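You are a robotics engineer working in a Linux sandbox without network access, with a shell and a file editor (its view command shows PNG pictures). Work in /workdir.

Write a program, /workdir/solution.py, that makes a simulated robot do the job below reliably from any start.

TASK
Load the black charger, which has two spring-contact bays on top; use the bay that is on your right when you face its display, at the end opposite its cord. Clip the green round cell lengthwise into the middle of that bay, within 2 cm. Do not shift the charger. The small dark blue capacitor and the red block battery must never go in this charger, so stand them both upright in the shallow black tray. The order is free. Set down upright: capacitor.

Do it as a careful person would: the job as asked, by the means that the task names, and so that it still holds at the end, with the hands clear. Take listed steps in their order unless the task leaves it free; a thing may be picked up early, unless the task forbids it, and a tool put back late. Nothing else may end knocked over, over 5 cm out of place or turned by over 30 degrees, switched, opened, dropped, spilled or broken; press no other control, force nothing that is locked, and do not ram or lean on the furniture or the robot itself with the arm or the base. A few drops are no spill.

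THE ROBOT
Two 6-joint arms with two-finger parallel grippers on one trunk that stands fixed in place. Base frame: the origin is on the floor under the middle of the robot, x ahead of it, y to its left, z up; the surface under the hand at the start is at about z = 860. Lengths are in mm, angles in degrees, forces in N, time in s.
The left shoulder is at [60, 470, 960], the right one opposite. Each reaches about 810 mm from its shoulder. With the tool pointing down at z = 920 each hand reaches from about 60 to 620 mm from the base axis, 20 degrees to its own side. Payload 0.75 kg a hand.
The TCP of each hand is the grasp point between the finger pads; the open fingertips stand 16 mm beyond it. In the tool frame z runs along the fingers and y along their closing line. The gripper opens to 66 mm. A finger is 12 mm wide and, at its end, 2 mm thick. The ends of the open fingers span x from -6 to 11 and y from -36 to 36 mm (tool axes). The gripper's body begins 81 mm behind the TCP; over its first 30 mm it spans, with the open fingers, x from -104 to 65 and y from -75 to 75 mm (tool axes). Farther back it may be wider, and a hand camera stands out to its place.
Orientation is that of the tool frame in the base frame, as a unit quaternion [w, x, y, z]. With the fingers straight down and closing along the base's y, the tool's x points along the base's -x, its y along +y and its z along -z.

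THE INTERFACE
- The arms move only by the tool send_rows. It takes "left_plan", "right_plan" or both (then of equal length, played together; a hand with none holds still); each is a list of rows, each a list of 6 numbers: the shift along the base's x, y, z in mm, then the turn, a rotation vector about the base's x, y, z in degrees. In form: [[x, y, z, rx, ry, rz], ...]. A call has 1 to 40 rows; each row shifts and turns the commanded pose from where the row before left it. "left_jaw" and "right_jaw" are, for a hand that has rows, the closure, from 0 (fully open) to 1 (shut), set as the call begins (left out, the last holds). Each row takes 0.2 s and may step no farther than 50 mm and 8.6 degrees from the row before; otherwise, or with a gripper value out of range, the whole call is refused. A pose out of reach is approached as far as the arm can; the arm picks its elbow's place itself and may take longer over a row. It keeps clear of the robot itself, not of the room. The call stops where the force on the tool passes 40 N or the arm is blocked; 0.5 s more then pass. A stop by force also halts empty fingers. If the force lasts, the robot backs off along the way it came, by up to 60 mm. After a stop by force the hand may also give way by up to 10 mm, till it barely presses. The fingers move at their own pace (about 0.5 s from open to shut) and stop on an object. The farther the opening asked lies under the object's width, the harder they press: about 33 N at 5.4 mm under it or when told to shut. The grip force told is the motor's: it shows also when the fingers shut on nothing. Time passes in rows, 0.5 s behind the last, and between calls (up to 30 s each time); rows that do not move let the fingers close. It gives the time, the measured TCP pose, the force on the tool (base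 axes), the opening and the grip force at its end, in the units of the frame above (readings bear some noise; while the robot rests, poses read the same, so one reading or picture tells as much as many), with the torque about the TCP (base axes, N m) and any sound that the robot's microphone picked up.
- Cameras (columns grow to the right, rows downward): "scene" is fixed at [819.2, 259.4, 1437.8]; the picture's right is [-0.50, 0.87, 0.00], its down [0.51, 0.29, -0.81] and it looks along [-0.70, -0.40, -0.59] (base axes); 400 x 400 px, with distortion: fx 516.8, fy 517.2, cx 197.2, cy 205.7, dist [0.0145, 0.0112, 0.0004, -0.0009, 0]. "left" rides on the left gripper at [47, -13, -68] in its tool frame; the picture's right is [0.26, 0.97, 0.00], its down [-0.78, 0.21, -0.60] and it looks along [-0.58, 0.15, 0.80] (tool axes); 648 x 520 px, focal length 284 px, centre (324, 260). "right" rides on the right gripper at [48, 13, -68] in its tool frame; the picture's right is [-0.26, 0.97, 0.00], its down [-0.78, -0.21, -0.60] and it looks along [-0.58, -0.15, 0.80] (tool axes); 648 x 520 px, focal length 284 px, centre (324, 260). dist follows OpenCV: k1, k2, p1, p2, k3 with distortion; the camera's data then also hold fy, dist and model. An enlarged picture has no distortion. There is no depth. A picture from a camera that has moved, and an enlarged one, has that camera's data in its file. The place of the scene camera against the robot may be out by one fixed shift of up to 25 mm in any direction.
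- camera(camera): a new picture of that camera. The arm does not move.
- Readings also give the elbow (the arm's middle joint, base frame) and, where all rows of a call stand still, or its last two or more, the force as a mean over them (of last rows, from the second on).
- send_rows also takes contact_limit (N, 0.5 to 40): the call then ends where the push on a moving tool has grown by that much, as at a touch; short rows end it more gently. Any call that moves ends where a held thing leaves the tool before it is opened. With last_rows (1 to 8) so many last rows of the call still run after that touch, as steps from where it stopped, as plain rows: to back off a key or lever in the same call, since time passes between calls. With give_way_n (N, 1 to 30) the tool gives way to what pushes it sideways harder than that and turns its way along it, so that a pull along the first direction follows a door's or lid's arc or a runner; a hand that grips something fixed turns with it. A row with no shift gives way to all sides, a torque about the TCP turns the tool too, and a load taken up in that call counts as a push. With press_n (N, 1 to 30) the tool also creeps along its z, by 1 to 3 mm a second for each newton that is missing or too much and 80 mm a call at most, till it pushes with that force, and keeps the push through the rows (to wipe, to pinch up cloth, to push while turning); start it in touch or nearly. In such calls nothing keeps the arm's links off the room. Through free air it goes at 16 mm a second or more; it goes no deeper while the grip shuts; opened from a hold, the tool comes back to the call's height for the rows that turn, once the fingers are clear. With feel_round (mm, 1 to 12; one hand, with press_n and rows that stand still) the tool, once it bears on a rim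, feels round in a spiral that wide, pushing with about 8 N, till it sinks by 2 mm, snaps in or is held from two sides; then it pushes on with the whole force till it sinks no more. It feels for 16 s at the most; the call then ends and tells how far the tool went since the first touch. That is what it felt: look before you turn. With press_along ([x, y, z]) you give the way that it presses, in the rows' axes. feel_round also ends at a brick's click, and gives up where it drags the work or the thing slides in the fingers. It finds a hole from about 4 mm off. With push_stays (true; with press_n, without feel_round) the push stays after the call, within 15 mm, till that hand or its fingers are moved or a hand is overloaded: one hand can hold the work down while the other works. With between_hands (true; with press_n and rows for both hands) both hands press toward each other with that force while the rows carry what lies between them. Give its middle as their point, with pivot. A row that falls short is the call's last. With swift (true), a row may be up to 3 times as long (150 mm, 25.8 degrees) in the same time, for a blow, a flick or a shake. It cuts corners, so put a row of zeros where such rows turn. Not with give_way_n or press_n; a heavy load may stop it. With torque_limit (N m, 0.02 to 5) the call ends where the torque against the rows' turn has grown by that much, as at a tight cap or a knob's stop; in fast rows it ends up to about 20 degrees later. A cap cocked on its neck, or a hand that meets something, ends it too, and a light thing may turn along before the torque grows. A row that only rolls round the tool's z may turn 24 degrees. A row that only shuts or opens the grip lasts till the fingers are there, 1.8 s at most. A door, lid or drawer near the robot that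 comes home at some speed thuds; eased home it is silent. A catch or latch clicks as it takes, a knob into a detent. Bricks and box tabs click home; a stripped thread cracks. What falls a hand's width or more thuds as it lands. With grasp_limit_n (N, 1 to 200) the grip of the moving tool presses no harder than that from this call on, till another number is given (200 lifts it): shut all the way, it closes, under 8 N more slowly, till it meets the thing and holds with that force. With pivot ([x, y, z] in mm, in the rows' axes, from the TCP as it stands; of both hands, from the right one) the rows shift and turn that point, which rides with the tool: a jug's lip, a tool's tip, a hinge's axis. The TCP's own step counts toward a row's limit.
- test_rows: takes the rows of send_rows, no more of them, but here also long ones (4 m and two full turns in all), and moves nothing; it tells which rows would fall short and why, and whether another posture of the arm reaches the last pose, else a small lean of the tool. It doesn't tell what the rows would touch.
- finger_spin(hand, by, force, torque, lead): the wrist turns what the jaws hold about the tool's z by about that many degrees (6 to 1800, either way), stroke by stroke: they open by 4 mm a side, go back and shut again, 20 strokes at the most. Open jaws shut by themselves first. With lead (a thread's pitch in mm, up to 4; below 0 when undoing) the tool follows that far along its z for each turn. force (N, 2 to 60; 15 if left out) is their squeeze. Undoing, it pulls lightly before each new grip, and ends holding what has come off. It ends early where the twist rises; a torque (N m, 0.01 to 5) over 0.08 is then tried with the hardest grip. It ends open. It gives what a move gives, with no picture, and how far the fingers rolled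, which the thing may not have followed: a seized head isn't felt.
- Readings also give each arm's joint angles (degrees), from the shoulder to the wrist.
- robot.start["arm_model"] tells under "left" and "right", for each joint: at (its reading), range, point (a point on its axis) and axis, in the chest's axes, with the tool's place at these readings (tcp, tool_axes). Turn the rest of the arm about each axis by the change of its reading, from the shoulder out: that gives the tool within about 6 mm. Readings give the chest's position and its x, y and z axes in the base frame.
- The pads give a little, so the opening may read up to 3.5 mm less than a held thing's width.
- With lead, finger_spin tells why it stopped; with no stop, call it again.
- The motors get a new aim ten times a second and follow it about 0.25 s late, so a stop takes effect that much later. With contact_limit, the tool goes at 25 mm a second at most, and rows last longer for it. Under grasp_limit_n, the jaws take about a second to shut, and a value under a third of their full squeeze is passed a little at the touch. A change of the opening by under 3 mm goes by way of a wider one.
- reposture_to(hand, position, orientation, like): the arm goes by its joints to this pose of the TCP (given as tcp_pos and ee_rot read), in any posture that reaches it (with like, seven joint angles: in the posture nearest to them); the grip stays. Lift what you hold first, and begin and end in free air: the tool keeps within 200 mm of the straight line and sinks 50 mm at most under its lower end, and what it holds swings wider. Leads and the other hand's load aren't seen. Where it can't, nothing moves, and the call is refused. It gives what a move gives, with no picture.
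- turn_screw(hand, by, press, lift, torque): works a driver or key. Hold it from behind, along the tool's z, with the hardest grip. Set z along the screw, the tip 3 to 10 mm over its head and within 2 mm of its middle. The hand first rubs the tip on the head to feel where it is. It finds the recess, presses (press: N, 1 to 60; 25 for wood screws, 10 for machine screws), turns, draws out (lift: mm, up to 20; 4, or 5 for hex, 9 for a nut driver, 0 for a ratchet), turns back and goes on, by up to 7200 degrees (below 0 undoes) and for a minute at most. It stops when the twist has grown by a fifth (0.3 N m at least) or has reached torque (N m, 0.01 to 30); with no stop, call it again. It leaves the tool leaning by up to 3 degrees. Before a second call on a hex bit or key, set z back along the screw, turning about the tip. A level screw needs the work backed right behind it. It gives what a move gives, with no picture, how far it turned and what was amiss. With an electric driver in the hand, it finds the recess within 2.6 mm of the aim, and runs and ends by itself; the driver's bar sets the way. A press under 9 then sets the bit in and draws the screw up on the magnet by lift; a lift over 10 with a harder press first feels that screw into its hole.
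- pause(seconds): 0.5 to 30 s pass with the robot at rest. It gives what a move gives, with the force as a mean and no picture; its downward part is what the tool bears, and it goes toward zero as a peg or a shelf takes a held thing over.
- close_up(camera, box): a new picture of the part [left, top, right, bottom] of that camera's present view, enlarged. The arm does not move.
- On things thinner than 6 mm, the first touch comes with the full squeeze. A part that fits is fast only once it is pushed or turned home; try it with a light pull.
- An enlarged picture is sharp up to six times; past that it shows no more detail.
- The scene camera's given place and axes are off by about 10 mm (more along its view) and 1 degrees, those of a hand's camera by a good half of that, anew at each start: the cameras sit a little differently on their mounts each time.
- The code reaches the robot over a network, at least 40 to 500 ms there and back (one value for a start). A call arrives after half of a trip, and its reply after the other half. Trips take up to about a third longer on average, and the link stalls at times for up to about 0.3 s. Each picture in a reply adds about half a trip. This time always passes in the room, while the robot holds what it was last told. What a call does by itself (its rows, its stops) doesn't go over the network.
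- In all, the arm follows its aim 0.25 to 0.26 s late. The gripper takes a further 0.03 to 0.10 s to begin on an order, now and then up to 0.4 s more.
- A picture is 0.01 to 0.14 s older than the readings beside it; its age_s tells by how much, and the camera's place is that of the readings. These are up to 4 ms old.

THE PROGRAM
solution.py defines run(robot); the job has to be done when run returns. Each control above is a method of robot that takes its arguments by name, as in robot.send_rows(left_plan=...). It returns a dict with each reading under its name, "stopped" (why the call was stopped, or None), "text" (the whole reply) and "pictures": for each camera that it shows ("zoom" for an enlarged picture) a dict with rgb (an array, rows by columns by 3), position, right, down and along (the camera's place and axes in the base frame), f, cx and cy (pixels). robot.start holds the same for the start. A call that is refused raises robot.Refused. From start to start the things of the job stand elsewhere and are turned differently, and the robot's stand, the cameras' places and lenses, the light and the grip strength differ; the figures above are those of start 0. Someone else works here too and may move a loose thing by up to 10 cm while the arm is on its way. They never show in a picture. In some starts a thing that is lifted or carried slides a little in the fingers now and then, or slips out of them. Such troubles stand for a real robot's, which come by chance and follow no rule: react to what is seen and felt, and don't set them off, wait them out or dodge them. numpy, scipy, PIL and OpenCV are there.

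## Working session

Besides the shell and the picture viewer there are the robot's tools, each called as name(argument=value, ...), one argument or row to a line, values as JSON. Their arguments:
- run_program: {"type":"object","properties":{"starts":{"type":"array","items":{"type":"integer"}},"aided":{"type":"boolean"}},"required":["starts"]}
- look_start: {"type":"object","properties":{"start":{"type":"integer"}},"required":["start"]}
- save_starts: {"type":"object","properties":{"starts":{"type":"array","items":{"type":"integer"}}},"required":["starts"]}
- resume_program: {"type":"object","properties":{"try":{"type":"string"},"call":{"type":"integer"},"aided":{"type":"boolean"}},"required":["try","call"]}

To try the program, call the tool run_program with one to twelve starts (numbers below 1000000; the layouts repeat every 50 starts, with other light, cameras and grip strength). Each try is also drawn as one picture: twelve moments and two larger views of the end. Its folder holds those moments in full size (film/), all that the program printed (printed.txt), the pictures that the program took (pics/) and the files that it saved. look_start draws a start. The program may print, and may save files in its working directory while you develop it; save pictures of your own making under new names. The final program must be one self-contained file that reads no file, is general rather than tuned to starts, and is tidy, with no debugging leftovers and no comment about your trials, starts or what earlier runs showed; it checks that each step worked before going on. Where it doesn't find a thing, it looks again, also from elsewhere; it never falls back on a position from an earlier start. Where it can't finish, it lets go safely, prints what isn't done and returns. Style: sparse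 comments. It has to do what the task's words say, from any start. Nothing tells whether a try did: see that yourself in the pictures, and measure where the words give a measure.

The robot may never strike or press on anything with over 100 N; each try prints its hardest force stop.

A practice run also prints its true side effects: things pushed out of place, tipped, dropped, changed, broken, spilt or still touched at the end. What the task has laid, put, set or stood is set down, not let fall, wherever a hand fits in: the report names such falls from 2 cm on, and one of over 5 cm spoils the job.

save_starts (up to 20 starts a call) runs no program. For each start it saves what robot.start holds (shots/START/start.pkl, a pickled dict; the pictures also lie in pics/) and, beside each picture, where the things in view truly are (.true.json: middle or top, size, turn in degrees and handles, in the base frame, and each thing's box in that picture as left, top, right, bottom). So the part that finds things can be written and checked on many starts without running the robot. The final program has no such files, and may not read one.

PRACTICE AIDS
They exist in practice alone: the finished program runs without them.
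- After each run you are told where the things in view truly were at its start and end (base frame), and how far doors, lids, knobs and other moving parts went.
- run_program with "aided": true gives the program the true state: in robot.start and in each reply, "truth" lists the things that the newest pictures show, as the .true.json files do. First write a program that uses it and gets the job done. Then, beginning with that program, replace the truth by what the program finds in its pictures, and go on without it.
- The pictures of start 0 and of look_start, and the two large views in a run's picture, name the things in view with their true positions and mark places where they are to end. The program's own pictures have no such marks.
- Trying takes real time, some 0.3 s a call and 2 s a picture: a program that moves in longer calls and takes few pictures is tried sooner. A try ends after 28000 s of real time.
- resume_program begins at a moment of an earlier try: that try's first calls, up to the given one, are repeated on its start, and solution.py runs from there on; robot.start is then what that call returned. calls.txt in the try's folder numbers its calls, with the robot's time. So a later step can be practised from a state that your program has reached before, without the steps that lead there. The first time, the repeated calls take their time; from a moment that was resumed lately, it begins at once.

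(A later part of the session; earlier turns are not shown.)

```bash
cd /workdir && cat src/60_room.py src/70_plan.py
```

```text
# ---------------------------------------------------------------- looking and calibrating

CRUISE = TABLE + 100


def finger_edges(opening):
    samples = []
    for side in (1, -1):
        near, ridge, far, _, _, ridge_top, far_top, _ = finger(opening, side, 32)
        inside = (ridge_top + far_top) / 2
        samples += along(near, far, "dark", inside, 1.0, 1.5)
        samples += along(ridge, ridge_top, "dark", inside, 2) + along(far, far_top, "dark", inside, 2)
    return samples


class Clutter:
    """How high anything may stand at each place: what no picture has shown to be air over the bare bench."""

    corner, step, levels = np.array([140, -580]), 4, np.array([3, 9, 16, 24, 32, 40, 48])

    def __init__(self):
        self.points = np.stack([level_grid(self.corner, (640, 580), TABLE + z, self.step) for z in self.levels])
        self.empty = np.zeros(self.points.shape[:3], bool)

    def carve(self, view):
        bare = cv2.morphologyEx(np.uint8(view.mask("bench")), cv2.MORPH_CLOSE, np.ones((3, 3), np.uint8)) * (view.hidden == 0)
        bare = cv2.erode(bare, cv2.getStructuringElement(cv2.MORPH_ELLIPSE, (13, 13)))
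        self.empty |= view.sample(bare, view.project(np.vstack(self.points)), 0).reshape(self.empty.shape) > 0.5

    def heights(self, boxes):
        """The map, without the places that known boxes account for."""
        heights = (~self.empty * (self.levels[:, None, None] + 4.0)).max(axis=0)
        for box in boxes:
            heights[box.distance(self.points[0] * [1, 1, 0] + Z * (box.top - 1)) < 8] = 0
        return heights

    def read(self, heights, points):
        cells = np.clip(np.int32((points[..., :2] - self.corner) / self.step + 0.5), 0, np.array(heights.shape[::-1]) - 1)
        return heights[cells[..., 1], cells[..., 0]]


class Room:
    """The cameras, and one Kalman filter for the arms' joint errors and the places of charger and tray."""

    def __init__(self, robot):
        self.robot = robot
        self.arms = [Arm(robot, name) for name in HANDS]
        self.charger, self.tray = Charger(), Tray()
        self.state = np.zeros(30)
        self.doubt = np.diag(np.square([1.3, 1.3, 1.3, 3, 3, 3, 1.5, 1.5, 1.5, 0.5, 0.5, 0.5] * 2 + [200] * 6))
        for arm, first in zip(self.arms, (0, 12)):
            arm.slot = slice(first, first + 12)
            arm.errors = self.state[arm.slot]
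        for fixture, first in ((self.charger, 24), (self.tray, 27)):
            fixture.slot = slice(first, first + 3)
            fixture.place = self.state[fixture.slot]
        self.table = {name: table_colour(picture["rgb"]) for name, picture in robot.start["pictures"].items()}
        self.things = [Battery(), Capacitor(), Cell()]
        self.clutter, self.uncarved, self.busy = Clutter(), [], None

    def look(self, arm=None, box=None, at_load=False):
        """A picture from a hand's camera, or from the scene camera."""
        name = arm.name if arm else "scene"
        if box is None:
            picture = self.robot.camera(camera=name)["pictures"][name]
        else:
            picture = self.robot.close_up(camera=name, box=box)["pictures"]["zoom"]
        if self.table[name] is None:
            self.table[name] = table_colour(picture["rgb"])
        table = 170 * TABLE_TINT if self.table[name] is None else self.table[name]
        view = View(picture, arm.tip @ arm.mount if arm else camera_pose(picture), table)
        view.arm = arm
        if arm:
            view.q = arm.q
            for side, part in itertools.product((1, -1), (finger, knuckle)):
                view.hide(arm.tip(part(arm.opening, side)), view.f / 110)
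            if arm.load and not at_load:
                view.hide(arm.tip(arm.held(arm.load.body)), view.f / 50)
            self.uncarved += [view] * (box is None)
        return view

    def zoom(self, view, points, margin, at_load=False):
        """An enlarged picture of the points, from the camera of a view that is still current."""
        pixels = view.project(points)
        low, high = pixels.min(axis=0), pixels.max(axis=0)
        share = np.clip(((high - low + 2 * margin * view.scale(points.mean(axis=0))) / view.size).max(), 1 / 6, 1)
        half = share * view.size / 2
        middle = np.clip((low + high) / 2, half, view.size - half)
        return self.look(view.arm, [int(round(v)) for v in np.r_[middle - half, middle + half]], at_load)

    def nearest_arm(self, point):
        return min(self.arms, key=lambda arm: np.linalg.norm(point - arm.shoulder) - 40 * (arm is self.busy))

    def travel(self, arm, goal):
        """Takes a hand to a pose by way of the free air, once the other is out of the way. An empty hand opens."""
        if self.busy not in (None, arm):
            self.park(self.busy)
        self.busy = arm
        tip, goals = arm.tip, []
        if np.linalg.norm((goal.p - tip.p)[:2]) > 15 or np.linalg.norm(tip.step_to(goal)[3:]) > 15:
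            goals = [arm.above(pose, CRUISE - pose.p[2]) for pose in (tip, goal) if pose.p[2] < CRUISE - 15]
        arm.move(*[pose for pose in goals if arm.solve(pose) is not None], goal, **({} if arm.load else arm.jaw(FULL_OPENING)))

    def park(self, arm):
        self.travel(arm, Pose((250, 380 * arm.sign, CRUISE + 70), DOWN))
        self.busy = None

    def vantage(self, arm, point, yaw, distance=200.0):
        """A tip pose from which the hand's camera sees the point just beyond the fingertips."""
        hinge = unit(np.cross(point - arm.shoulder, Z))
        for lean, change in itertools.product((0, 10, 20, 30, 40, 50), (0, 20)):
            rotation = turn(hinge * lean) @ turn(Z * (yaw + change)) @ DOWN
            pose = Pose(point - rotation @ (arm.mount.p + distance * unit([-0.26, 0.09 * arm.sign, 0.96])), rotation)
            pose.p[2] = max(pose.p[2], CRUISE - 10)
            if arm.stretch(pose.p, rotation[:, 2]) < LONGEST_STRETCH - 15 and arm.solve(pose) is not None:
                return pose
        return None

    def align_camera(self, arm):
        """Finds the camera's true place on the hand from the outline of the fingers."""
        for y, yaw in ((400, 0), (330, -50), (200, 40), (120, -90)):
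            self.travel(arm, Pose((240, y * arm.sign, CRUISE), turn(Z * yaw * arm.sign) @ DOWN))
            fingers, doubt, shares = Pose(), np.diag(np.square([8, 8, 8, 0.7, 0.7, 0.7])), []
            for opening, reaches in ((FULL_OPENING, [16, 10, 5, 2, 1]), (24, [3, 2, 1, 0.6])):
                if opening < FULL_OPENING:
                    arm.grip(opening, rows=3)
                view, edges = self.look(arm), finger_edges(arm.opening)
                self.uncarved.pop()
                view.pose, view.hidden[:] = arm.mount, 0
                fit = fit_edges(view, fingers, lambda eye: edges, doubt, reaches)
                fingers, doubt = fit.pose, np.linalg.inv(np.linalg.inv(doubt) + fit.information)
                shares.append(fit.share)
            if min(shares) > 0.75:
                arm.mount = fingers.inverse() @ arm.mount
                return
        raise Trouble(f"the {arm.name} camera doesn't show its fingers clearly")

    def slack(self, arm, point):
        """The doubt (mm, degrees) that an arm's unknown errors leave in the pose of something seen at a point."""
        if arm is None:
            return np.array([20, 20, 15, 1.5, 1.5, 1.5])
        seen = arm.tip.inverse() @ Pose(point)
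        slopes = np.array([Pose(point).step_to(arm.tip_at(arm.q, arm.errors + d) @ seen) for d in 0.1 * np.eye(12)]).T / 0.1
        return np.sqrt(np.diag(slopes @ self.doubt[arm.slot, arm.slot] @ slopes.T))

    def learn(self, fixture, view, fit):
        """Takes a sighting into the filter; tells whether it agreed with a level thing on the bench.

        Only a full view may give the fixture a new place."""
        arm, seen = view.arm, view.pose.inverse() @ fit.pose
        weight = fit.information @ np.linalg.inv(np.eye(6) + np.diag(fixture.blur ** 2) @ fit.information)

        def miss(state):
            return fixture.pose_at(state[fixture.slot]).step_to(arm.tip_at(view.q, state[arm.slot]) @ arm.mount @ seen)

        for moved in [False] * fixture.known + [True] * (fit.count > fixture.least_count):
            start, doubt = self.state.copy(), self.doubt.copy()
            if moved:
                start[fixture.slot] = *fit.pose.p[:2], heading(fit.pose.R[:, 0])
                doubt[fixture.slot], doubt[:, fixture.slot] = 0, 0
                doubt[fixture.slot, fixture.slot] = 200 ** 2 * np.eye(3)
            state, prior = start.copy(), np.linalg.inv(doubt)
            for _ in range(4):
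                error = miss(state)
                slopes = np.array([miss(state + d) - error for d in 0.01 * np.eye(30)]).T / 0.01
                information = prior + slopes.T @ weight @ slopes
                state -= np.linalg.solve(information, slopes.T @ weight @ error + prior @ (state - start))
            self.surprise = miss(state) @ weight @ miss(state) + (state - start) @ prior @ (state - start)
            if self.surprise < 40:
                self.state[:], self.doubt, fixture.known = state, np.linalg.inv(information), True
                return True
        return False

    def unsettle(self, fixture):
        """Allows for a touch having shifted a fixture a little."""
        self.doubt[fixture.slot, fixture.slot] += np.eye(3)

    def sight(self, arm, fixture, expected):
        """Measures a fixture from where the hand is; tells whether it was seen near the expected point."""
        view = self.look(arm)
        spots = [fixture.pose] * fixture.known + [p for p in fixture.search(view) if np.linalg.norm(p.p - expected) < 140]
        for spot in spots[:3]:
            close = self.zoom(view, spot(fixture.body), 22)
            fits = [fixture.fit(close, guess, self.slack(arm, spot.p)) for guess in fixture.guesses(close, spot)]
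            for fit in sorted(fits, key=lambda fit: -fit.count):
                pinned = np.linalg.eigvalsh(fit.information[:2, :2])[0] > 2 and fit.count > fixture.least_count / 2
                if pinned and fit.share > fixture.least_share and self.learn(fixture, close, fit):
                    return True
        return False

    def view_fixture(self, arm, fixture, point, yaw, distance=200.0):
        pose = self.vantage(arm, point, yaw * arm.sign, distance)
        if pose is None:
            return False
        self.travel(arm, pose)
        return self.sight(arm, fixture, point)

    def find_fixture(self, arm, fixture):
        hints = [fixture.pose] * fixture.known + fixture.search(self.look())
        sweep = [fixture.pose_at((x, y * arm.sign, 0)) for y in (0, 150, 300, -150) for x in (440, 300)]
        for hint in hints + sweep:
            if any(self.view_fixture(arm, fixture, hint.p, yaw, 230) for yaw in ((0, -60) if hint in hints else (0,))):
                return
        raise Trouble(f"the {fixture.name} wasn't found")

    def calibrate(self):
        left, right = self.arms
        self.busy = right
        for arm, near, far in ((left, self.charger, self.tray), (right, self.tray, self.charger)):
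            self.align_camera(arm)
            self.find_fixture(arm, near)
            for yaw, distance in ((65, 210), (-90, 185)):
                self.view_fixture(arm, near, near.pose.p, yaw, distance)
            hints = [far.pose] if far.known else far.search(self.look(), 1)
            for hint in hints:
                self.view_fixture(arm, far, hint.p, -60, 280)
        return True

    def heights(self):
        """The clutter map, brought up to date."""
        while self.uncarved:
            view = self.uncarved.pop()
            view.pose = view.arm.tip_at(view.q) @ view.arm.mount
            self.clutter.carve(view)
        known = [Box(thing.pose, thing.low, thing.high) for thing in self.things if thing.pose is not None]
        return self.clutter.heights(known + [self.charger.box, self.tray.box])

    def floors(self, view, pixel):
        """Heights of the surfaces that something seen at a pixel may rest on."""
        on_deck = self.charger.covers(view.on_level(pixel, self.charger.floor + 7), 8)
        in_tray = self.tray.covers(view.on_level(pixel, self.tray.floor + 12), 5)
        return [self.tray.floor if in_tray else TABLE] + [self.charger.floor, self.charger.floor - 5] * bool(on_deck)

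    def spot(self, arm, thing, view=None, anywhere=True):
        """Looks for a thing from where a camera is, and notes its pose if it shows."""
        view = view or self.look(arm)
        patches = [(view.on_level(pixels.mean(axis=0), TABLE + 12), pixels) for pixels in thing.blobs(view)]
        if thing.pose is not None:
            far = [np.linalg.norm(point - thing.pose.p) > 140 for point, _ in patches]
            patches = [patches[i] for i in np.argsort(far, kind="stable") if anywhere or not far[i]]
        for point, pixels in patches[:3]:
            close = self.zoom(view, view.on_level(pixels, TABLE + 12), 20)
            blobs = sorted(thing.blobs(close), key=lambda blob: np.linalg.norm(blob - close.project(point), axis=1).mean())
            for blob in blobs[:1]:
                floors = self.floors(close, blob.mean(axis=0))
                askew = np.array([0, 0, 3, 8, 8, 0]) * (self.charger.floor in floors)
                pose = thing.match(close, blob, floors, self.slack(arm, point) + askew)
                if pose is not None:
                    thing.pose = pose
                    return True
        return False

    def search(self, thing):
        """Looks for a thing with a hand's camera: from where it is, from over the likeliest place, then all over."""
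        if self.busy and self.spot(self.busy, thing):
            return
        self.spot(None, thing)
        points = [np.array([x, y, TABLE]) for y in (60, 220, -100, 380, -260, -420) for x in (290, 450)]
        if thing.pose is not None:
            points = [thing.pose.p] + sorted(points, key=lambda point: np.linalg.norm(point - thing.pose.p))
        for yaw, point in itertools.product((0, -80), points):
            arm = self.nearest_arm(point)
            pose = self.vantage(arm, point, yaw * arm.sign, 230)
            if pose is not None:
                self.travel(arm, pose)
                if self.spot(arm, thing):
                    return
        thing.pose = None
        raise Trouble(f"the {thing.name} wasn't found")


# ---------------------------------------------------------------- planning

def hand_points(arm, opening):
    """Points on the fingers, and points on the rest of the hand, in the tip frame."""
    fingers = [(x, side * (opening / 2 + y), -h) for side in (1, -1) for h in (0, 5, 11, 18, 26, 34, 42, 50)
               for x in np.linspace(-5 - 0.353 * h, 5 + 0.194 * h, 3) for y in (0.1 * h, 2 + 0.457 * h)]
    knuckles = [(x, side * (opening / 2 + y), z) for side in (1, -1) for y in (30, 62) for x, z in ((-20, -55), (2, -48), (20, -62))]
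    body = level_grid((-107, -75), (62, 76), -98, 1)[::30, ::28].reshape(-1, 3)
    camera = arm.mount(level_grid((-22, -22), (23, 23), 0, 22).reshape(-1, 3))
    return np.array(fingers), np.vstack([knuckles, body, camera])


class Site:
    """Poses that a thing may take on one surface, in each of its symmetric turns, with a cost for choosing each."""

    def __init__(self, kind, floor, thing, choices):
        self.kind, self.floor = kind, floor
        self.positions = np.array([pose.p for pose, _ in choices for _ in thing.turns])
        self.rotations = np.array([pose.R @ spin for pose, _ in choices for spin in thing.turns])
        self.costs = np.repeat([float(cost) for _, cost in choices], len(thing.turns))


class Planner:
    """Chooses hand, grasp and route for one thing, among the obstacles known at this moment."""

    def __init__(self, room, thing):
        self.room, self.thing, self.heights = room, thing, room.heights()
        self.others = [Box(t.pose, t.low, t.high) for t in room.things if t is not thing and t.pose is not None]
        self.boxes = self.others + room.tray.walls() + [room.charger.box]

    def clearance(self, points, floor=TABLE):
        gaps = [box.distance(points).min(axis=-1) for box in self.boxes if box.top > floor + 1]
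        return np.min(gaps + [np.full(len(points), 99)], axis=0)

    def in_clutter(self, points, margin=0.0):
        heights = self.room.clutter.read(self.heights, points)
        return (heights > 0) & (points[..., 2] < TABLE + heights + margin)

    def rate(self, arm, site, hold, opening):
        """Tip positions and rotations for a hold on each of a site's poses, with their costs."""
        positions, rotations = site.positions + site.rotations @ hold.p, site.rotations @ hold.R
        stretch, lean = arm.stretch(positions, rotations[:, :, 2]), np.degrees(np.arccos(np.clip(-rotations[:, 2, 2], -1, 1)))
        cost = site.costs + (np.maximum(stretch - 545, 0) / 22) ** 2 + (lean / 25) ** 2
        cost += (rotations[:, 2, 1] / 0.2) ** 2 * (site.kind == "bay")
        cost[(stretch > LONGEST_STRETCH) | (stretch < 270) | (lean > (58 if arm.load else 52))] = np.inf
        left = np.isfinite(cost)
        if left.any():
            fingers, rest = (positions[left, None] + part @ rotations[left].transpose(0, 2, 1) for part in hand_points(arm, opening))
            gap = np.minimum(self.clearance(fingers, site.floor), self.clearance(rest, site.floor) - 4)
            air = np.minimum(fingers[..., 2].min(axis=1), rest[..., 2].min(axis=1) - 5) - site.floor
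            crowding = (np.maximum(12 - gap, 0) / 5) ** 2 + 0.12 * self.in_clutter(np.hstack([fingers, rest])).sum(axis=1)
            cost[left] += np.where((gap < 2) | (air < -0.6), np.inf, crowding + 0.3 * np.maximum(2 - air, 0))
        swing = np.degrees(np.arccos(np.clip(rotations[:, :, 0] @ arm.tip.R[:, 0], -1, 1)))
        return positions, rotations, cost + np.minimum(swing / 60, 0.25 + swing / 500)

    def best(self, arm, site, hold, opening):
        """The cheapest tip pose that the joints allow, with its cost."""
        positions, rotations, costs = self.rate(arm, site, hold, opening)
        for index in np.argsort(costs)[:6]:
            pose = Pose(positions[index], rotations[index])
            q = arm.solve(pose) if np.isfinite(costs[index]) else None
            if q is not None and abs(q[5]) < 155 and 12 < q[4] < 116:
                return pose, costs[index]
        return None, np.inf

    def here(self):
        pose, room = self.thing.pose, self.room
        floors = [f.floor for f in (room.tray, room.charger) if f.covers(pose.p) and pose.p[2] > f.floor - 3]
        return Site("here", min(max(floors + [TABLE]), self.thing.bottom(pose) + 6 * bool(floors)), self.thing, [(pose, 0)])

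    def resting(self, point, rotation, floor):
        return Pose((point[0], point[1], floor - self.thing.bottom(Pose(R=rotation))), rotation)

    def goal(self):
        charger, tray = self.room.charger, self.room.tray
        if isinstance(self.thing, Cell):
            choices = [(charger.laid.moved(Z * rise), cost) for rise, cost in ((0, 0), (2, 1.5))]
            return Site("bay", charger.floor + 2, self.thing, choices)
        choices = []
        for x, y in itertools.product((-46, -32, 0, 32, 46), (-18, 0, 18)):
            point = tray.pose((x, y, 0))
            gap = min([box.distance(point) for box in self.others] + [99])
            cost = abs(y) / 15 + abs(abs(x) - 32) / 16 + max(60 - gap, 0) / 10 if gap > 28 else np.inf
            choices += [(self.resting(point, rotation, tray.floor), cost) for rotation in self.thing.stances]
        return Site("tray", tray.floor, self.thing, sorted(choices, key=lambda choice: choice[1])[:4 * len(self.thing.stances)])

    def bench(self):
        """Places on the bare bench, best where both hands reach."""
        grid = self.room.clutter.points[0]
        free = cv2.distanceTransform(np.uint8(self.heights == 0), cv2.DIST_L2, 5) * self.room.clutter.step
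        free = np.min([free] + [box.distance(grid) for box in self.boxes + [self.room.tray.box]], axis=0)
        reach = np.max([np.linalg.norm((grid - arm.shoulder)[..., :2], axis=-1) for arm in self.room.arms], axis=0)
        cost = (np.maximum(75 - free, 0) / 22) ** 2 + (np.maximum(reach - 520, 0) / 30) ** 2
        cost[free < 30] = np.inf
        if isinstance(self.thing, Cell):
            rotations = [turn(Z * yaw) @ self.room.charger.seated.R for yaw in range(-60, 61, 15)]
        else:
            rotations = self.thing.stances + [turn(Z * yaw) @ self.thing.pose.R for yaw in range(0, 360, 30) if not self.thing.upright]
        choices = []
        for _ in range(4):
            best = np.unravel_index(cost.argmin(), cost.shape)
            choices += [(self.resting(grid[best], rotation, TABLE), cost[best] / 2) for rotation in rotations]
            cost[np.linalg.norm(grid - grid[best], axis=-1) < 45] = np.inf
        return Site("bench", TABLE, self.thing, choices)

    def plan(self):
        """Hand, grasp, tip pose and the site to go to: the goal, or a place on the bench from which a hand gets it there."""
        thing, here, goal = self.thing, self.here(), self.goal()
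        ways = list(itertools.product(self.room.arms, thing.grasps))
        takes = {(arm, grasp): self.best(arm, here, grasp.pose, grasp.opening) for arm, grasp in ways}
        finish = {(arm, grasp): self.best(arm, goal, grasp.pose, grasp.width + 5)[1] + grasp.cost for arm, grasp in ways}
        options = [(takes[way][1] + finish[way], way, goal) for way in ways]
        detour = 4 + 3 * thing.relays
        if min(option[0] for option in options) > detour + 1:
            relay, turns = self.bench(), len(thing.turns)
            onward = np.min([self.rate(arm, relay, grasp.pose, grasp.opening)[2] + finish[arm, grasp] for arm, grasp in ways], axis=0)
            relay.costs = np.repeat(onward.reshape(-1, turns).min(axis=1), turns)
            for arm, grasp in ways:
                cost = takes[arm, grasp][1] + grasp.cost + detour
                if cost + relay.costs.min() < min(option[0] for option in options):
                    options.append((cost + self.best(arm, relay, grasp.pose, grasp.width + 5)[1], (arm, grasp), relay))
        self.cost, way, site = min(options, key=lambda option: option[0])
        if not np.isfinite(self.cost):
            raise Trouble(f"no hand has a safe way to move the {thing.name}")
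        return *way, takes[way][0], site

    def plan_press(self):
        """Hand and tip pose that push the cell onto its seat."""
        seat = Site("bay", self.room.charger.floor, self.thing, [(self.room.charger.seated, 0)])
        options = [(arm, *self.best(arm, seat, hold, STRADDLE)) for arm in self.room.arms for hold in self.thing.straddles]
        arm, tip, _ = min(options, key=lambda option: option[2] - (option[0] is self.room.busy))
        if tip is None:
            raise Trouble("no hand can press the cell home")
        return arm, tip

    def route(self, arm, held, goal):
        """The raised ends and the sideways bend of a carry: no higher than needed, and only the cell over the charger."""
        start, charger = arm.tip, self.room.charger
        load = held(np.vstack([self.thing.body, self.thing.paint[::3]]))
        points = np.vstack([load, *hand_points(arm, arm.opening)])
        shares, aside, options = np.linspace(0, 1, 24), unit(np.cross(goal.p - start.p, Z)), []
        turned = np.array([points @ (turn(start.step_to(goal)[3:] * t) @ start.R).T for t in shares])
        for bend, height in itertools.product((0, -40, 40, -80, 80, -120, 120), (18, 28, 38, 48, 58, 70, 85)):
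            ends = [arm.above(pose, max(TABLE + height - pose(load)[:, 2].min(), 12 * (pose is goal))) for pose in (start, goal)]
            track = np.linspace(ends[0].p, ends[1].p, len(shares)) + np.outer(4 * shares * (1 - shares), aside * bend)
            swept = track[:, None] + turned
            cost = height / 25 + abs(bend) / 60 + (np.maximum(14 - self.clearance(swept), 0).max() / 3) ** 2
            cost += 1.5 * self.in_clutter(swept, 10).any(axis=1).sum() ** 0.5
            cost += 50 * (arm.stretch(track[12], unit(start.R[:, 2] + goal.R[:, 2])) > LONGEST_STRETCH)
            if not isinstance(self.thing, Cell):
                cost += (np.maximum(50 - charger.box.distance(track[3:] * [1, 1, 0] + Z * TABLE), 0).max() / 12) ** 2
            options.append((cost, *ends, aside * bend))
        return min(options, key=lambda option: option[0])[1:]
```

```bash
cd /workdir && cat dev/e11.py dev/mk.py dev/cell.sh dev/show.py; ls dev; ls runs | tail; cat dev/rep.py
```

```text
WATCH.update({'right contact spring':'spring'})
def work(self):
    room=self.room; room.calibrate()
    for thing in room.things:
        room.spot(room.busy, thing) or room.spot(None, thing)
    self.done[room.things[2]]=self.finish(room.things[2])
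Job.work=work
ATTEMPTS=4
import sys,glob,base64,zlib
parts=[open(f).read() for f in sorted(glob.glob('src/*.py'))]+[open('dev/rec.py').read()]
if len(sys.argv)>2: parts.append('SNAP=%r\n'%base64.b64encode(zlib.compress(open(sys.argv[2],'rb').read())).decode())
parts.append(open(sys.argv[1]).read())
open('solution.py','w').write(''.join(parts)); compile(''.join(parts),'s','exec')
for d in runs/$1_*; do echo == $d; awk '/^PLAN.* cell /{f=1} f' $d/notes.txt | grep -E "PRESS|push|STOP|PRINT|not yet|ARRIVED|~|PLAN|HOME|LAY" | grep -v "spring\|\(ARRIVED\|Done\|done\).*\(batt\|capa\)" | awk '/^push/{p=$0; n++; next} /^HOME/{print "  " n, substr(p,1,60), $0; n=0; next} {print}' | cut -c1-140; done
exec(open('dev/env.py').read())
run=glob.glob('runs/%s*'%sys.argv[1])[0]; R={r['n']:r for r in records(run)}
ims=[]
for n in map(int,sys.argv[2:]):
    im=gam(rgb(R[n]),0.7); im=cv2.resize(im,(648,520)); label(im,str(n)+R[n]['cam'][0]); ims.append(im)
grid(ims,3 if len(ims)>4 else 2,'pics/show.png',0.75 if len(ims)>4 else 1)
a1.py
a10.py
a11.py
a12.py
a2.py
a3.py
a4.py
a5.py
a6.py
a7.py
a8.py
a9.py
b1.py
b2.py
b3.py
b4.py
b5.py
b6.py
b7.py
b8.py
b9.py
base.py
c1.py
c2.py
c3.py
c4.py
c5.py
cell.sh
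charger.py
e10.py
e11.py
e2.py
e3.py
e4.py
e5.py
e6.py
e7.py
e8.py
e9.py
ed.py
env.py
err.pkl
fing.pkl
kin.py
lay.pkl
logs.py
m1.png
m2.png
m3.png
mk.py
mkp.py
mont.py
none.py
p1.py
rec.py
rep.py
show.py
src_v1
summ.py
summ2.py
t.png
tile.py
019_start8
019_start9
020_start1
020_start9
021_start1
022_start10
023_start1
023_start15
023_start5
023_start9
import sys,glob,re
for d in sorted(glob.glob('runs/%s_*'%sys.argv[1])):
    L=open(d+'/notes.txt').read().splitlines()
    plans=[' '.join([l.split()[2][:3],l.split()[3][0],l.split()[-3][:2]]) for l in L if l.startswith('PLAN')]
    print('==',d,[l for l in L if l.startswith('END')][0],'|',', '.join(plans),'| presses',sum(l.startswith('PRESS') for l in L))
    last={}
    for l in L:
        if re.match(r'    ~ \d+ ',l):
            k=re.match(r'\s+~ \d+ (.+?) -?\d+ -?\d+ \d+ yaw',l).group(1)
            if k.strip() not in ('rechargeable cell','capacitor','block battery'): last[k]=last.get(k,[])+[l.strip()]
        elif re.search('TROUBLE|BUG|NOT|STOP|SOUND|HOME False|Traceback',l): print('  ',l[:150])
    for k,v in last.items(): print('  ',len(v),v[0],'...',v[-1] if len(v)>1 else '')
```

```bash
cd /workdir && cat dev/rec.py; awk '/^PLAN.* cell /{f=1} f' runs/023_start1/notes.txt | cut -c1-170 | head -120
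```

```text
# ======== practice recorder
import pickle, time
np.set_printoptions(precision=1, suppress=True, linewidth=170)
WATCH = {'cell charger': 'CHARGER', 'antistatic tray': 'TRAY'}; REC = []; TRUTH = {}; NOTES = []
def note(*a):
    NOTES.append(' '.join(str(x) for x in a))
class Spy:
    def __init__(s, robot):
        s.robot, s.start, s.Refused, s.n, s.t = robot, robot.start, robot.Refused, 0, 0; s.take(robot.start)
    holding = False
    def take(s, r):
        if 'left_grip_force' in r: s.was, s.holding = s.holding, max(r['left_grip_force'], r['right_grip_force']) > 10
        for t in r.get('truth', []) or []:
            if 'centre' in t:
                o = TRUTH.get(t['name']); key = lambda t: (t['centre'], t.get('yaw'), t.get('tilt'))
                if o and key(o) != key(t) and (t['name'] in WATCH or t['name'] not in NAMES.values() and not any(w in t['name'] for w in ('spring', 'bay', 'cord', 'tray')) and np.abs(np.subtract(o['centre'], t['centre'])).max() > 1.5 or t['name'] in NAMES.values() and np.abs(np.subtract(o['centre'], t['centre'])).max() > 2.5 and not s.holding): note('    ~', s.n, WATCH.get(t['name'], t['name']), *np.int32(t['centre']), 'yaw', t.get('yaw'), 'tilt', t.get('tilt'))
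                TRUTH[t['name']] = t
        s.t = r.get('time_s', s.t); s.last = r
    def __getattr__(s, name):
        def f(**k):
            r = getattr(s.robot, name)(**k); s.n += 1; s.take(r)
            if r.get('stopped'): note('  STOP', s.n, r['stopped'])
            if name == 'send_rows':
                s.reply = r
                for line in r['text'].splitlines():
                    if 'sound' in line.lower() or 'click' in line or 'thud' in line: note('  SOUND', s.n, line)
            return r
        return f
_look = Room.look
def look(self, arm=None, box=None, at_load=False):
    v = _look(self, arm, box, at_load); pic = list(self.robot.last['pictures'].values())[0]; v.index = len(REC)
    REC.append(dict(n=self.robot.n, cam=arm.name if arm else 'scene', pic={k: x for k, x in pic.items() if k != 'rgb'}, pose=(v.pose.p, v.pose.R), table=self.table[arm.name if arm else 'scene'],
        tip=(arm.tip.p, arm.tip.R) if arm else None, opening=arm.opening if arm else None, q=arm.q if arm else None, truth=dict(TRUTH), zoom=box is not None, state=self.state.copy()))
    return v
Room.look = look
_learn = Room.learn
def learn(self, fixture, view, fit):
    before = fixture.pose.step_to(fit.pose); ok = _learn(self, fixture, view, fit)
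    note('learn', self.robot.n, view.arm.name, fixture.name, 'share %.2f' % fit.share, fit.count, 'miss', before, 'surprise %.1f' % self.surprise, ok, fixture.place)
    return ok
Room.learn = learn
def finish():
    pickle.dump(REC, open('rec.pkl', 'wb')); open('notes.txt', 'w').write('\n'.join(NOTES) + '\n')
NAMES = {'cell': 'rechargeable cell', 'capacitor': 'capacitor', 'battery': 'block battery', 'charger': 'cell charger', 'tray': 'antistatic tray'}
def tr(name):
    t = TRUTH.get(NAMES[name]); return None if t is None else {k: v for k, v in t.items() if k not in ('name', 'box', 'size', 'handles')}
def tp(name):
    t = TRUTH.get(NAMES[name]); return np.full(3, np.nan) if t is None else np.array(t['centre'])
def ds(p): return '%s y%d p%d r%d' % (p.p, heading(-p.R[:, 0]), np.degrees(np.arcsin(p.R[2, 0])), np.degrees(np.arcsin(p.R[2, 1])))
def wrap(cls, name, after):
    f = getattr(cls, name)
    def g(self, *a, **k):
        r = f(self, *a, **k); after(self, r, *a, **k); return r
    setattr(cls, name, g)
wrap(Room, 'spot', lambda s, r, arm, t, view=None, **k: note('spot', s.robot.n, arm.name if arm else 'scene', t.name, r, *((t.pose.p, 'z', t.pose.R[:, 2], 'err', t.pose.p - tp(t.name)) if r else ())))
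wrap(Planner, 'plan', lambda s, r: note('PLAN', s.room.robot.n, s.thing.name, r[0].name, 'open', r[1].opening, ds(r[2]), r[3].kind, 'cost %.1f' % s.cost))
wrap(Planner, 'route', lambda s, r, *a: note('route', s.room.robot.n, ds(r[0]), '>', ds(r[1]), r[2]))
wrap(Arm, 'settle', lambda s, r, goal, *a, **k: note('settle', s.robot.n, s.tip.step_to(goal), 'F', np.array(s.robot.reply[s.name + '_force'])))
wrap(Arm, 'grip', lambda s, r, *a, **k: note('grip', s.robot.n, s.opening, s.robot.reply[s.name + '_grip_force'], ds(s.tip)))
wrap(Job, 'check_hold', lambda s, r, arm: note('hold', s.room.robot.n, 'share %.2f' % r.share, r.count, arm.held.p, 'z', arm.held.R[:, 2] * 57.3, 'err', arm.tip(arm.held.p) - tp(arm.load.name), 'w', arm.opening))

def snapshot(job, name):
    room = job.room; st = room.robot.start; P = lambda p: None if p is None else (p.p, p.R); room.heights()
    start = {k: v for k, v in st.items() if k not in ('pictures', 'text', 'truth')}
    start['pictures'] = {c: dict(p, rgb=np.zeros((6, 6, 3), np.uint8)) for c, p in st['pictures'].items()}
    d = dict(start=start, n=room.robot.n, table=room.table, state=room.state, doubt=room.doubt, empty=np.packbits(room.clutter.empty), things=[P(t.pose) for t in room.things],
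             busy=room.busy and room.arms.index(room.busy), arms=[(P(a.mount), a.play_side, a.load and room.things.index(a.load), P(a.held), a.q, a.opening) for a in room.arms])
    pickle.dump(d, open(name + '.pkl', 'wb')); note('SNAPSHOT', name, room.robot.n)
def restore(robot, text):
    import base64, zlib
    d = pickle.loads(zlib.decompress(base64.b64decode(text))); robot.start = d['start']; robot.n = d['n']; P = lambda p: None if p is None else Pose(*p)
    job = Job(robot); room = job.room; room.table = d['table']; room.state[:] = d['state']; room.doubt = d['doubt']; room.charger.known = room.tray.known = True
    room.clutter.empty[:] = np.unpackbits(d['empty'])[:room.clutter.empty.size].reshape(room.clutter.empty.shape)
    for t, p in zip(room.things, d['things']): t.pose = P(p)
    room.busy = None if d['busy'] is None else room.arms[d['busy']]
    for a, (m, ps, l, h, q, o) in zip(room.arms, d['arms']): a.mount, a.play_side, a.load, a.held, a.q, a.opening = P(m), ps, None if l is None else room.things[l], P(h), q, o
    return job

wrap(Job, 'arrived', lambda s, r, t: note('ARRIVED' if r else 'not yet', s.room.robot.n, t.name, s.fixture_for(t).pose.inverse()(t.pose.p), t.pose.R[:, 2] * 57.3, 'true', tp(t.name) - tp(s.fixture_for(t).name), (tr(t.name) or {}).get('foot_top_z')))
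wrap(Planner, 'plan_press', lambda s, r: note('PRESS', s.room.robot.n, r[0].name, ds(r[1]), 'stretch %d' % r[0].stretch(r[1].p, r[1].R[:, 2])))
wrap(Arm, 'play', lambda s, r, path, push=None, **k: push is not None and note('push', s.robot.n, push, s.tip.p, np.array(s.robot.reply[s.name + '_force']), 'w', s.opening, 'true', tp('cell') - tp('charger')))
wrap(Job, 'push_home', lambda s, r, arm, home, inward: note('HOME', r, home.p))
_lg = Job.let_go
def let_go(s, arm, gap):
    c = s.room.charger
    if c.covers(arm.tip.p): note('LAY', s.room.robot.n, 'model', c.pose.inverse()(s.room.things[2].pose.p), 'true', tp('cell') - tp('charger'), (tr('cell') or {}).get('foot_top_z'))
    _lg(s, arm, gap)
Job.let_go = let_go
_print = print
def print(*a):
    note('PRINT', *a); _print(*a)
def report(t):
    import traceback
    print('TROUBLE', RB[0].n, str(t)[:110]) if isinstance(t, Trouble) else (note(traceback.format_exc()), print('BUG', repr(t)), abort())
RB = []
class Abort(BaseException): pass
def abort(): raise Abort()
_run = run
def run(robot):
    robot = Spy(robot); RB[:] = [robot]
    try: _run(robot)
    except Abort: pass
    except Exception:
        import traceback; note(traceback.format_exc()); _print('CRASH')
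    finally: note('END', robot.n, robot.t); finish()
PLAN 51 cell left open 30 [ 330.6 -138.2  864.8] y-96 p-29 r10 bay cost 8.2
spot 55 left cell True [ 328.8 -138.8  867.8] z [0. 1. 0.] err [-1.2 -1.8  0.8]
spot 55 left battery False
spot 55 left capacitor False
spot 58 left cell True [ 328.2 -139.1  867.5] z [0. 1. 0.] err [-1.8 -2.1  0.5]
settle 59 [-0.2  0.2  0.9  0.  -0.4  0.2] F [-11.5  24.5  -0.1]
settle 60 [-0.6  0.3  0.1 -0.1 -0.1  0.3] F [-11.2  25.2   0.3]
grip 61 12.2 33.5 [ 329.4 -141.2  867.6] y-96 p-29 r10
hold 64 share 0.92 23 [ 0.6 -0.  -1.6] z [ 49.4  -0.4 -29. ] err [-1.7 -1.3  0.3] w 12.2
route 64 [ 327.4 -139.5  924.1] y-96 p-29 r10 > [498.3  44.8 931.2] y-91 p-44 r0 [ 0. -0.  0.]
learn 67 left charger share 1.00 82 miss [-0.5 -0.3 -0.7  0.3 -0.1  0.9] surprise 4.5 True [481.   45.8  -0.9]
hold 69 share 0.58 15 [ 0.6 -0.  -1.6] z [ 49.4  -0.4 -29. ] err [ 0.6 -4.7  0.2] w 12.1
settle 75 [-0.3 -0.1  3.1  0.4  0.4 -0.4] F [-1.8  2.3  3.3]
LAY 76 model [17.4  0.5  8.5] true [17.  0. 28.] [898.0, 925.0]
    ~ 77 rechargeable cell 497 51 908 yaw -1.0 tilt 14
grip 77 17.6 0.1 [499.3  44.9 910. ] y-91 p-44 r0
learn 81 left charger share 0.90 112 miss [ 1.  -0.8 -0.8 -0.  -0.2  0.5] surprise 3.2 True [481.9  44.9  -0.6]
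spot 83 left cell True [498.8  43.3 911.1] z [-0.  1.  0.] err [ 1.8 -7.7  3.1]
not yet 83 cell [16.8 -1.4  8.6] [-0.3 57.3  0.6] true [17.  1. 25.] [895.0, 921.0]
PRESS 83 left [498.7  40.4 911.2] y-93 p-29 r4 stretch 548
learn 86 left charger share 0.90 114 miss [-0.6  0.6 -0.2 -0.   0.1 -0.1] surprise 2.2 True [481.5  45.4  -0.6]
spot 88 left cell True [498.   33.2 909.3] z [ 0. -1. -0.] err [  1.  -17.8   1.3]
PRINT TROUBLE 88 the cell doesn't show in the bay
learn 91 left charger share 0.90 113 miss [-0.2  0.3 -0.3  0.1  0.2 -0.2] surprise 1.3 True [481.4  45.6  -0.6]
spot 93 left cell True [498.   34.1 910. ] z [ 0. -1. -0.] err [  1.  -16.9   2. ]
not yet 93 cell [ 16.7 -11.3   7.5] [  1.2 -57.3  -0.7] true [17.  1. 25.] [895.0, 921.0]
PLAN 93 cell left open 30 [498.6  33.7 907.9] y-91 p-8 r16 bay cost 9.9
spot 96 left cell True [497.3  46.4 908.9] z [ 0.   1.  -0.2] err [ 0.3 -4.6  0.9]
spot 96 left battery False
spot 96 left capacitor False
PLAN 96 cell left open 30 [497.7  45.6 906.9] y-92 p-20 r10 bay cost 4.5
spot 99 left cell True [498.4  34.1 909.1] z [ 0.1 -1.  -0. ] err [  1.4 -16.9   1.1]
spot 99 left battery False
spot 99 left capacitor False
PLAN 99 cell left open 22 [499.   33.8 907. ] y-89 p-7 r15 bay cost 11.8
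spot 102 left cell True [498.   45.9 908.7] z [ 0.   1.  -0.2] err [ 1.  -5.1  0.7]
spot 102 left battery False
spot 102 left capacitor False
PLAN 102 cell left open 30 [498.2  45.2 906.7] y-91 p-21 r7 bay cost 4.6
spot 105 left cell True [498.6  33.9 909.8] z [ 0.  -1.  -0.1] err [  1.6 -17.1   1.8]
spot 105 left battery False
spot 105 left capacitor False
PLAN 105 cell left open 22 [499.5  33.7 907.8] y-91 p-5 r24 bay cost 10.9
spot 108 left cell True [497.8  45.8 908.6] z [ 0.   1.  -0.2] err [ 0.8 -5.2  0.6]
spot 108 left battery False
spot 108 left capacitor False
PLAN 108 cell left open 30 [498.1  45.  906.6] y-92 p-21 r8 bay cost 4.7
spot 111 left cell True [498.5  33.7 910.2] z [ 0.1 -1.  -0.1] err [  1.5 -17.3   2.2]
spot 111 left battery False
spot 111 left capacitor False
PRINT TROUBLE 111 the cell never showed twice in the same place
learn 114 left charger share 0.86 130 miss [-0.4  0.4  0.4 -0.1  0.3 -0.2] surprise 2.3 True [481.5  45.5  -0.6]
spot 116 left cell True [498.3  33.3 910.2] z [ 0.1 -1.  -0.1] err [  1.3 -17.7   2.2]
not yet 116 cell [ 16.9 -12.    7.7] [  3.3 -57.1  -3.3] true [17.  1. 25.] [895.0, 921.0]
PLAN 116 cell left open 22 [499.2  33.1 908.2] y-90 p-5 r25 bay cost 10.8
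spot 119 left cell True [498.1  45.7 907.8] z [ 0.   1.  -0.2] err [ 1.1 -5.3 -0.2]
spot 119 left battery False
spot 119 left capacitor False
PLAN 119 cell left open 30 [498.3  44.9 905.8] y-91 p-21 r3 bay cost 5.2
spot 122 left cell True [497.7  47.9 910.1] z [ 0.   1.  -0.2] err [ 0.7 -3.1  2.1]
spot 122 left battery False
spot 122 left capacitor False
spot 125 left cell True [498.3  32.7 910. ] z [ 0.1 -1.  -0. ] err [  1.3 -18.3   2. ]
PLAN 125 cell left open 30 [498.9  32.4 908. ] y-89 p-8 r15 bay cost 10.3
spot 128 left cell True [497.9  45.9 908.8] z [ 0.   1.  -0.2] err [ 0.9 -5.1  0.8]
spot 128 left battery False
spot 128 left capacitor False
PLAN 128 cell left open 30 [498.3  45.1 906.8] y-92 p-20 r10 bay cost 4.6
spot 131 left cell True [498.8  33.7 909.3] z [ 0.1 -1.  -0.1] err [  1.8 -17.3   1.3]
spot 131 left battery False
spot 131 left capacitor False
PLAN 131 cell left open 22 [499.6  33.5 907.3] y-89 p-6 r20 bay cost 11.4
spot 134 left cell True [497.9  45.4 907.8] z [ 0.   1.  -0.2] err [ 0.9 -5.6 -0.2]
spot 134 left battery False
spot 134 left capacitor False
PLAN 134 cell left open 30 [498.   44.7 906.7] y-91 p-31 r2 bay cost 5.3
spot 137 left cell True [498.8  33.6 910.7] z [ 0.  -1.  -0.1] err [  1.8 -17.4   2.7]
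spot 137 left battery False
spot 137 left capacitor False
PRINT TROUBLE 137 the cell never showed twice in the same place
learn 140 left charger share 0.91 120 miss [-0.1 -0.1  0.1  0.   0.1 -0. ] surprise 0.1 True [481.6  45.4  -0.6]
spot 142 left cell True [498.4  32.7 910.8] z [ 0.  -1.  -0.1] err [  1.4 -18.3   2.8]
not yet 142 cell [ 17.  -12.5   8.3] [  1.6 -57.2  -3. ] true [17.  1. 25.] [895.0, 921.0]
PRINT NOT done: the battery in the tray
PRINT NOT done: the capacitor in the tray
PRINT NOT done: the cell in the charger
END 143 250.9
```

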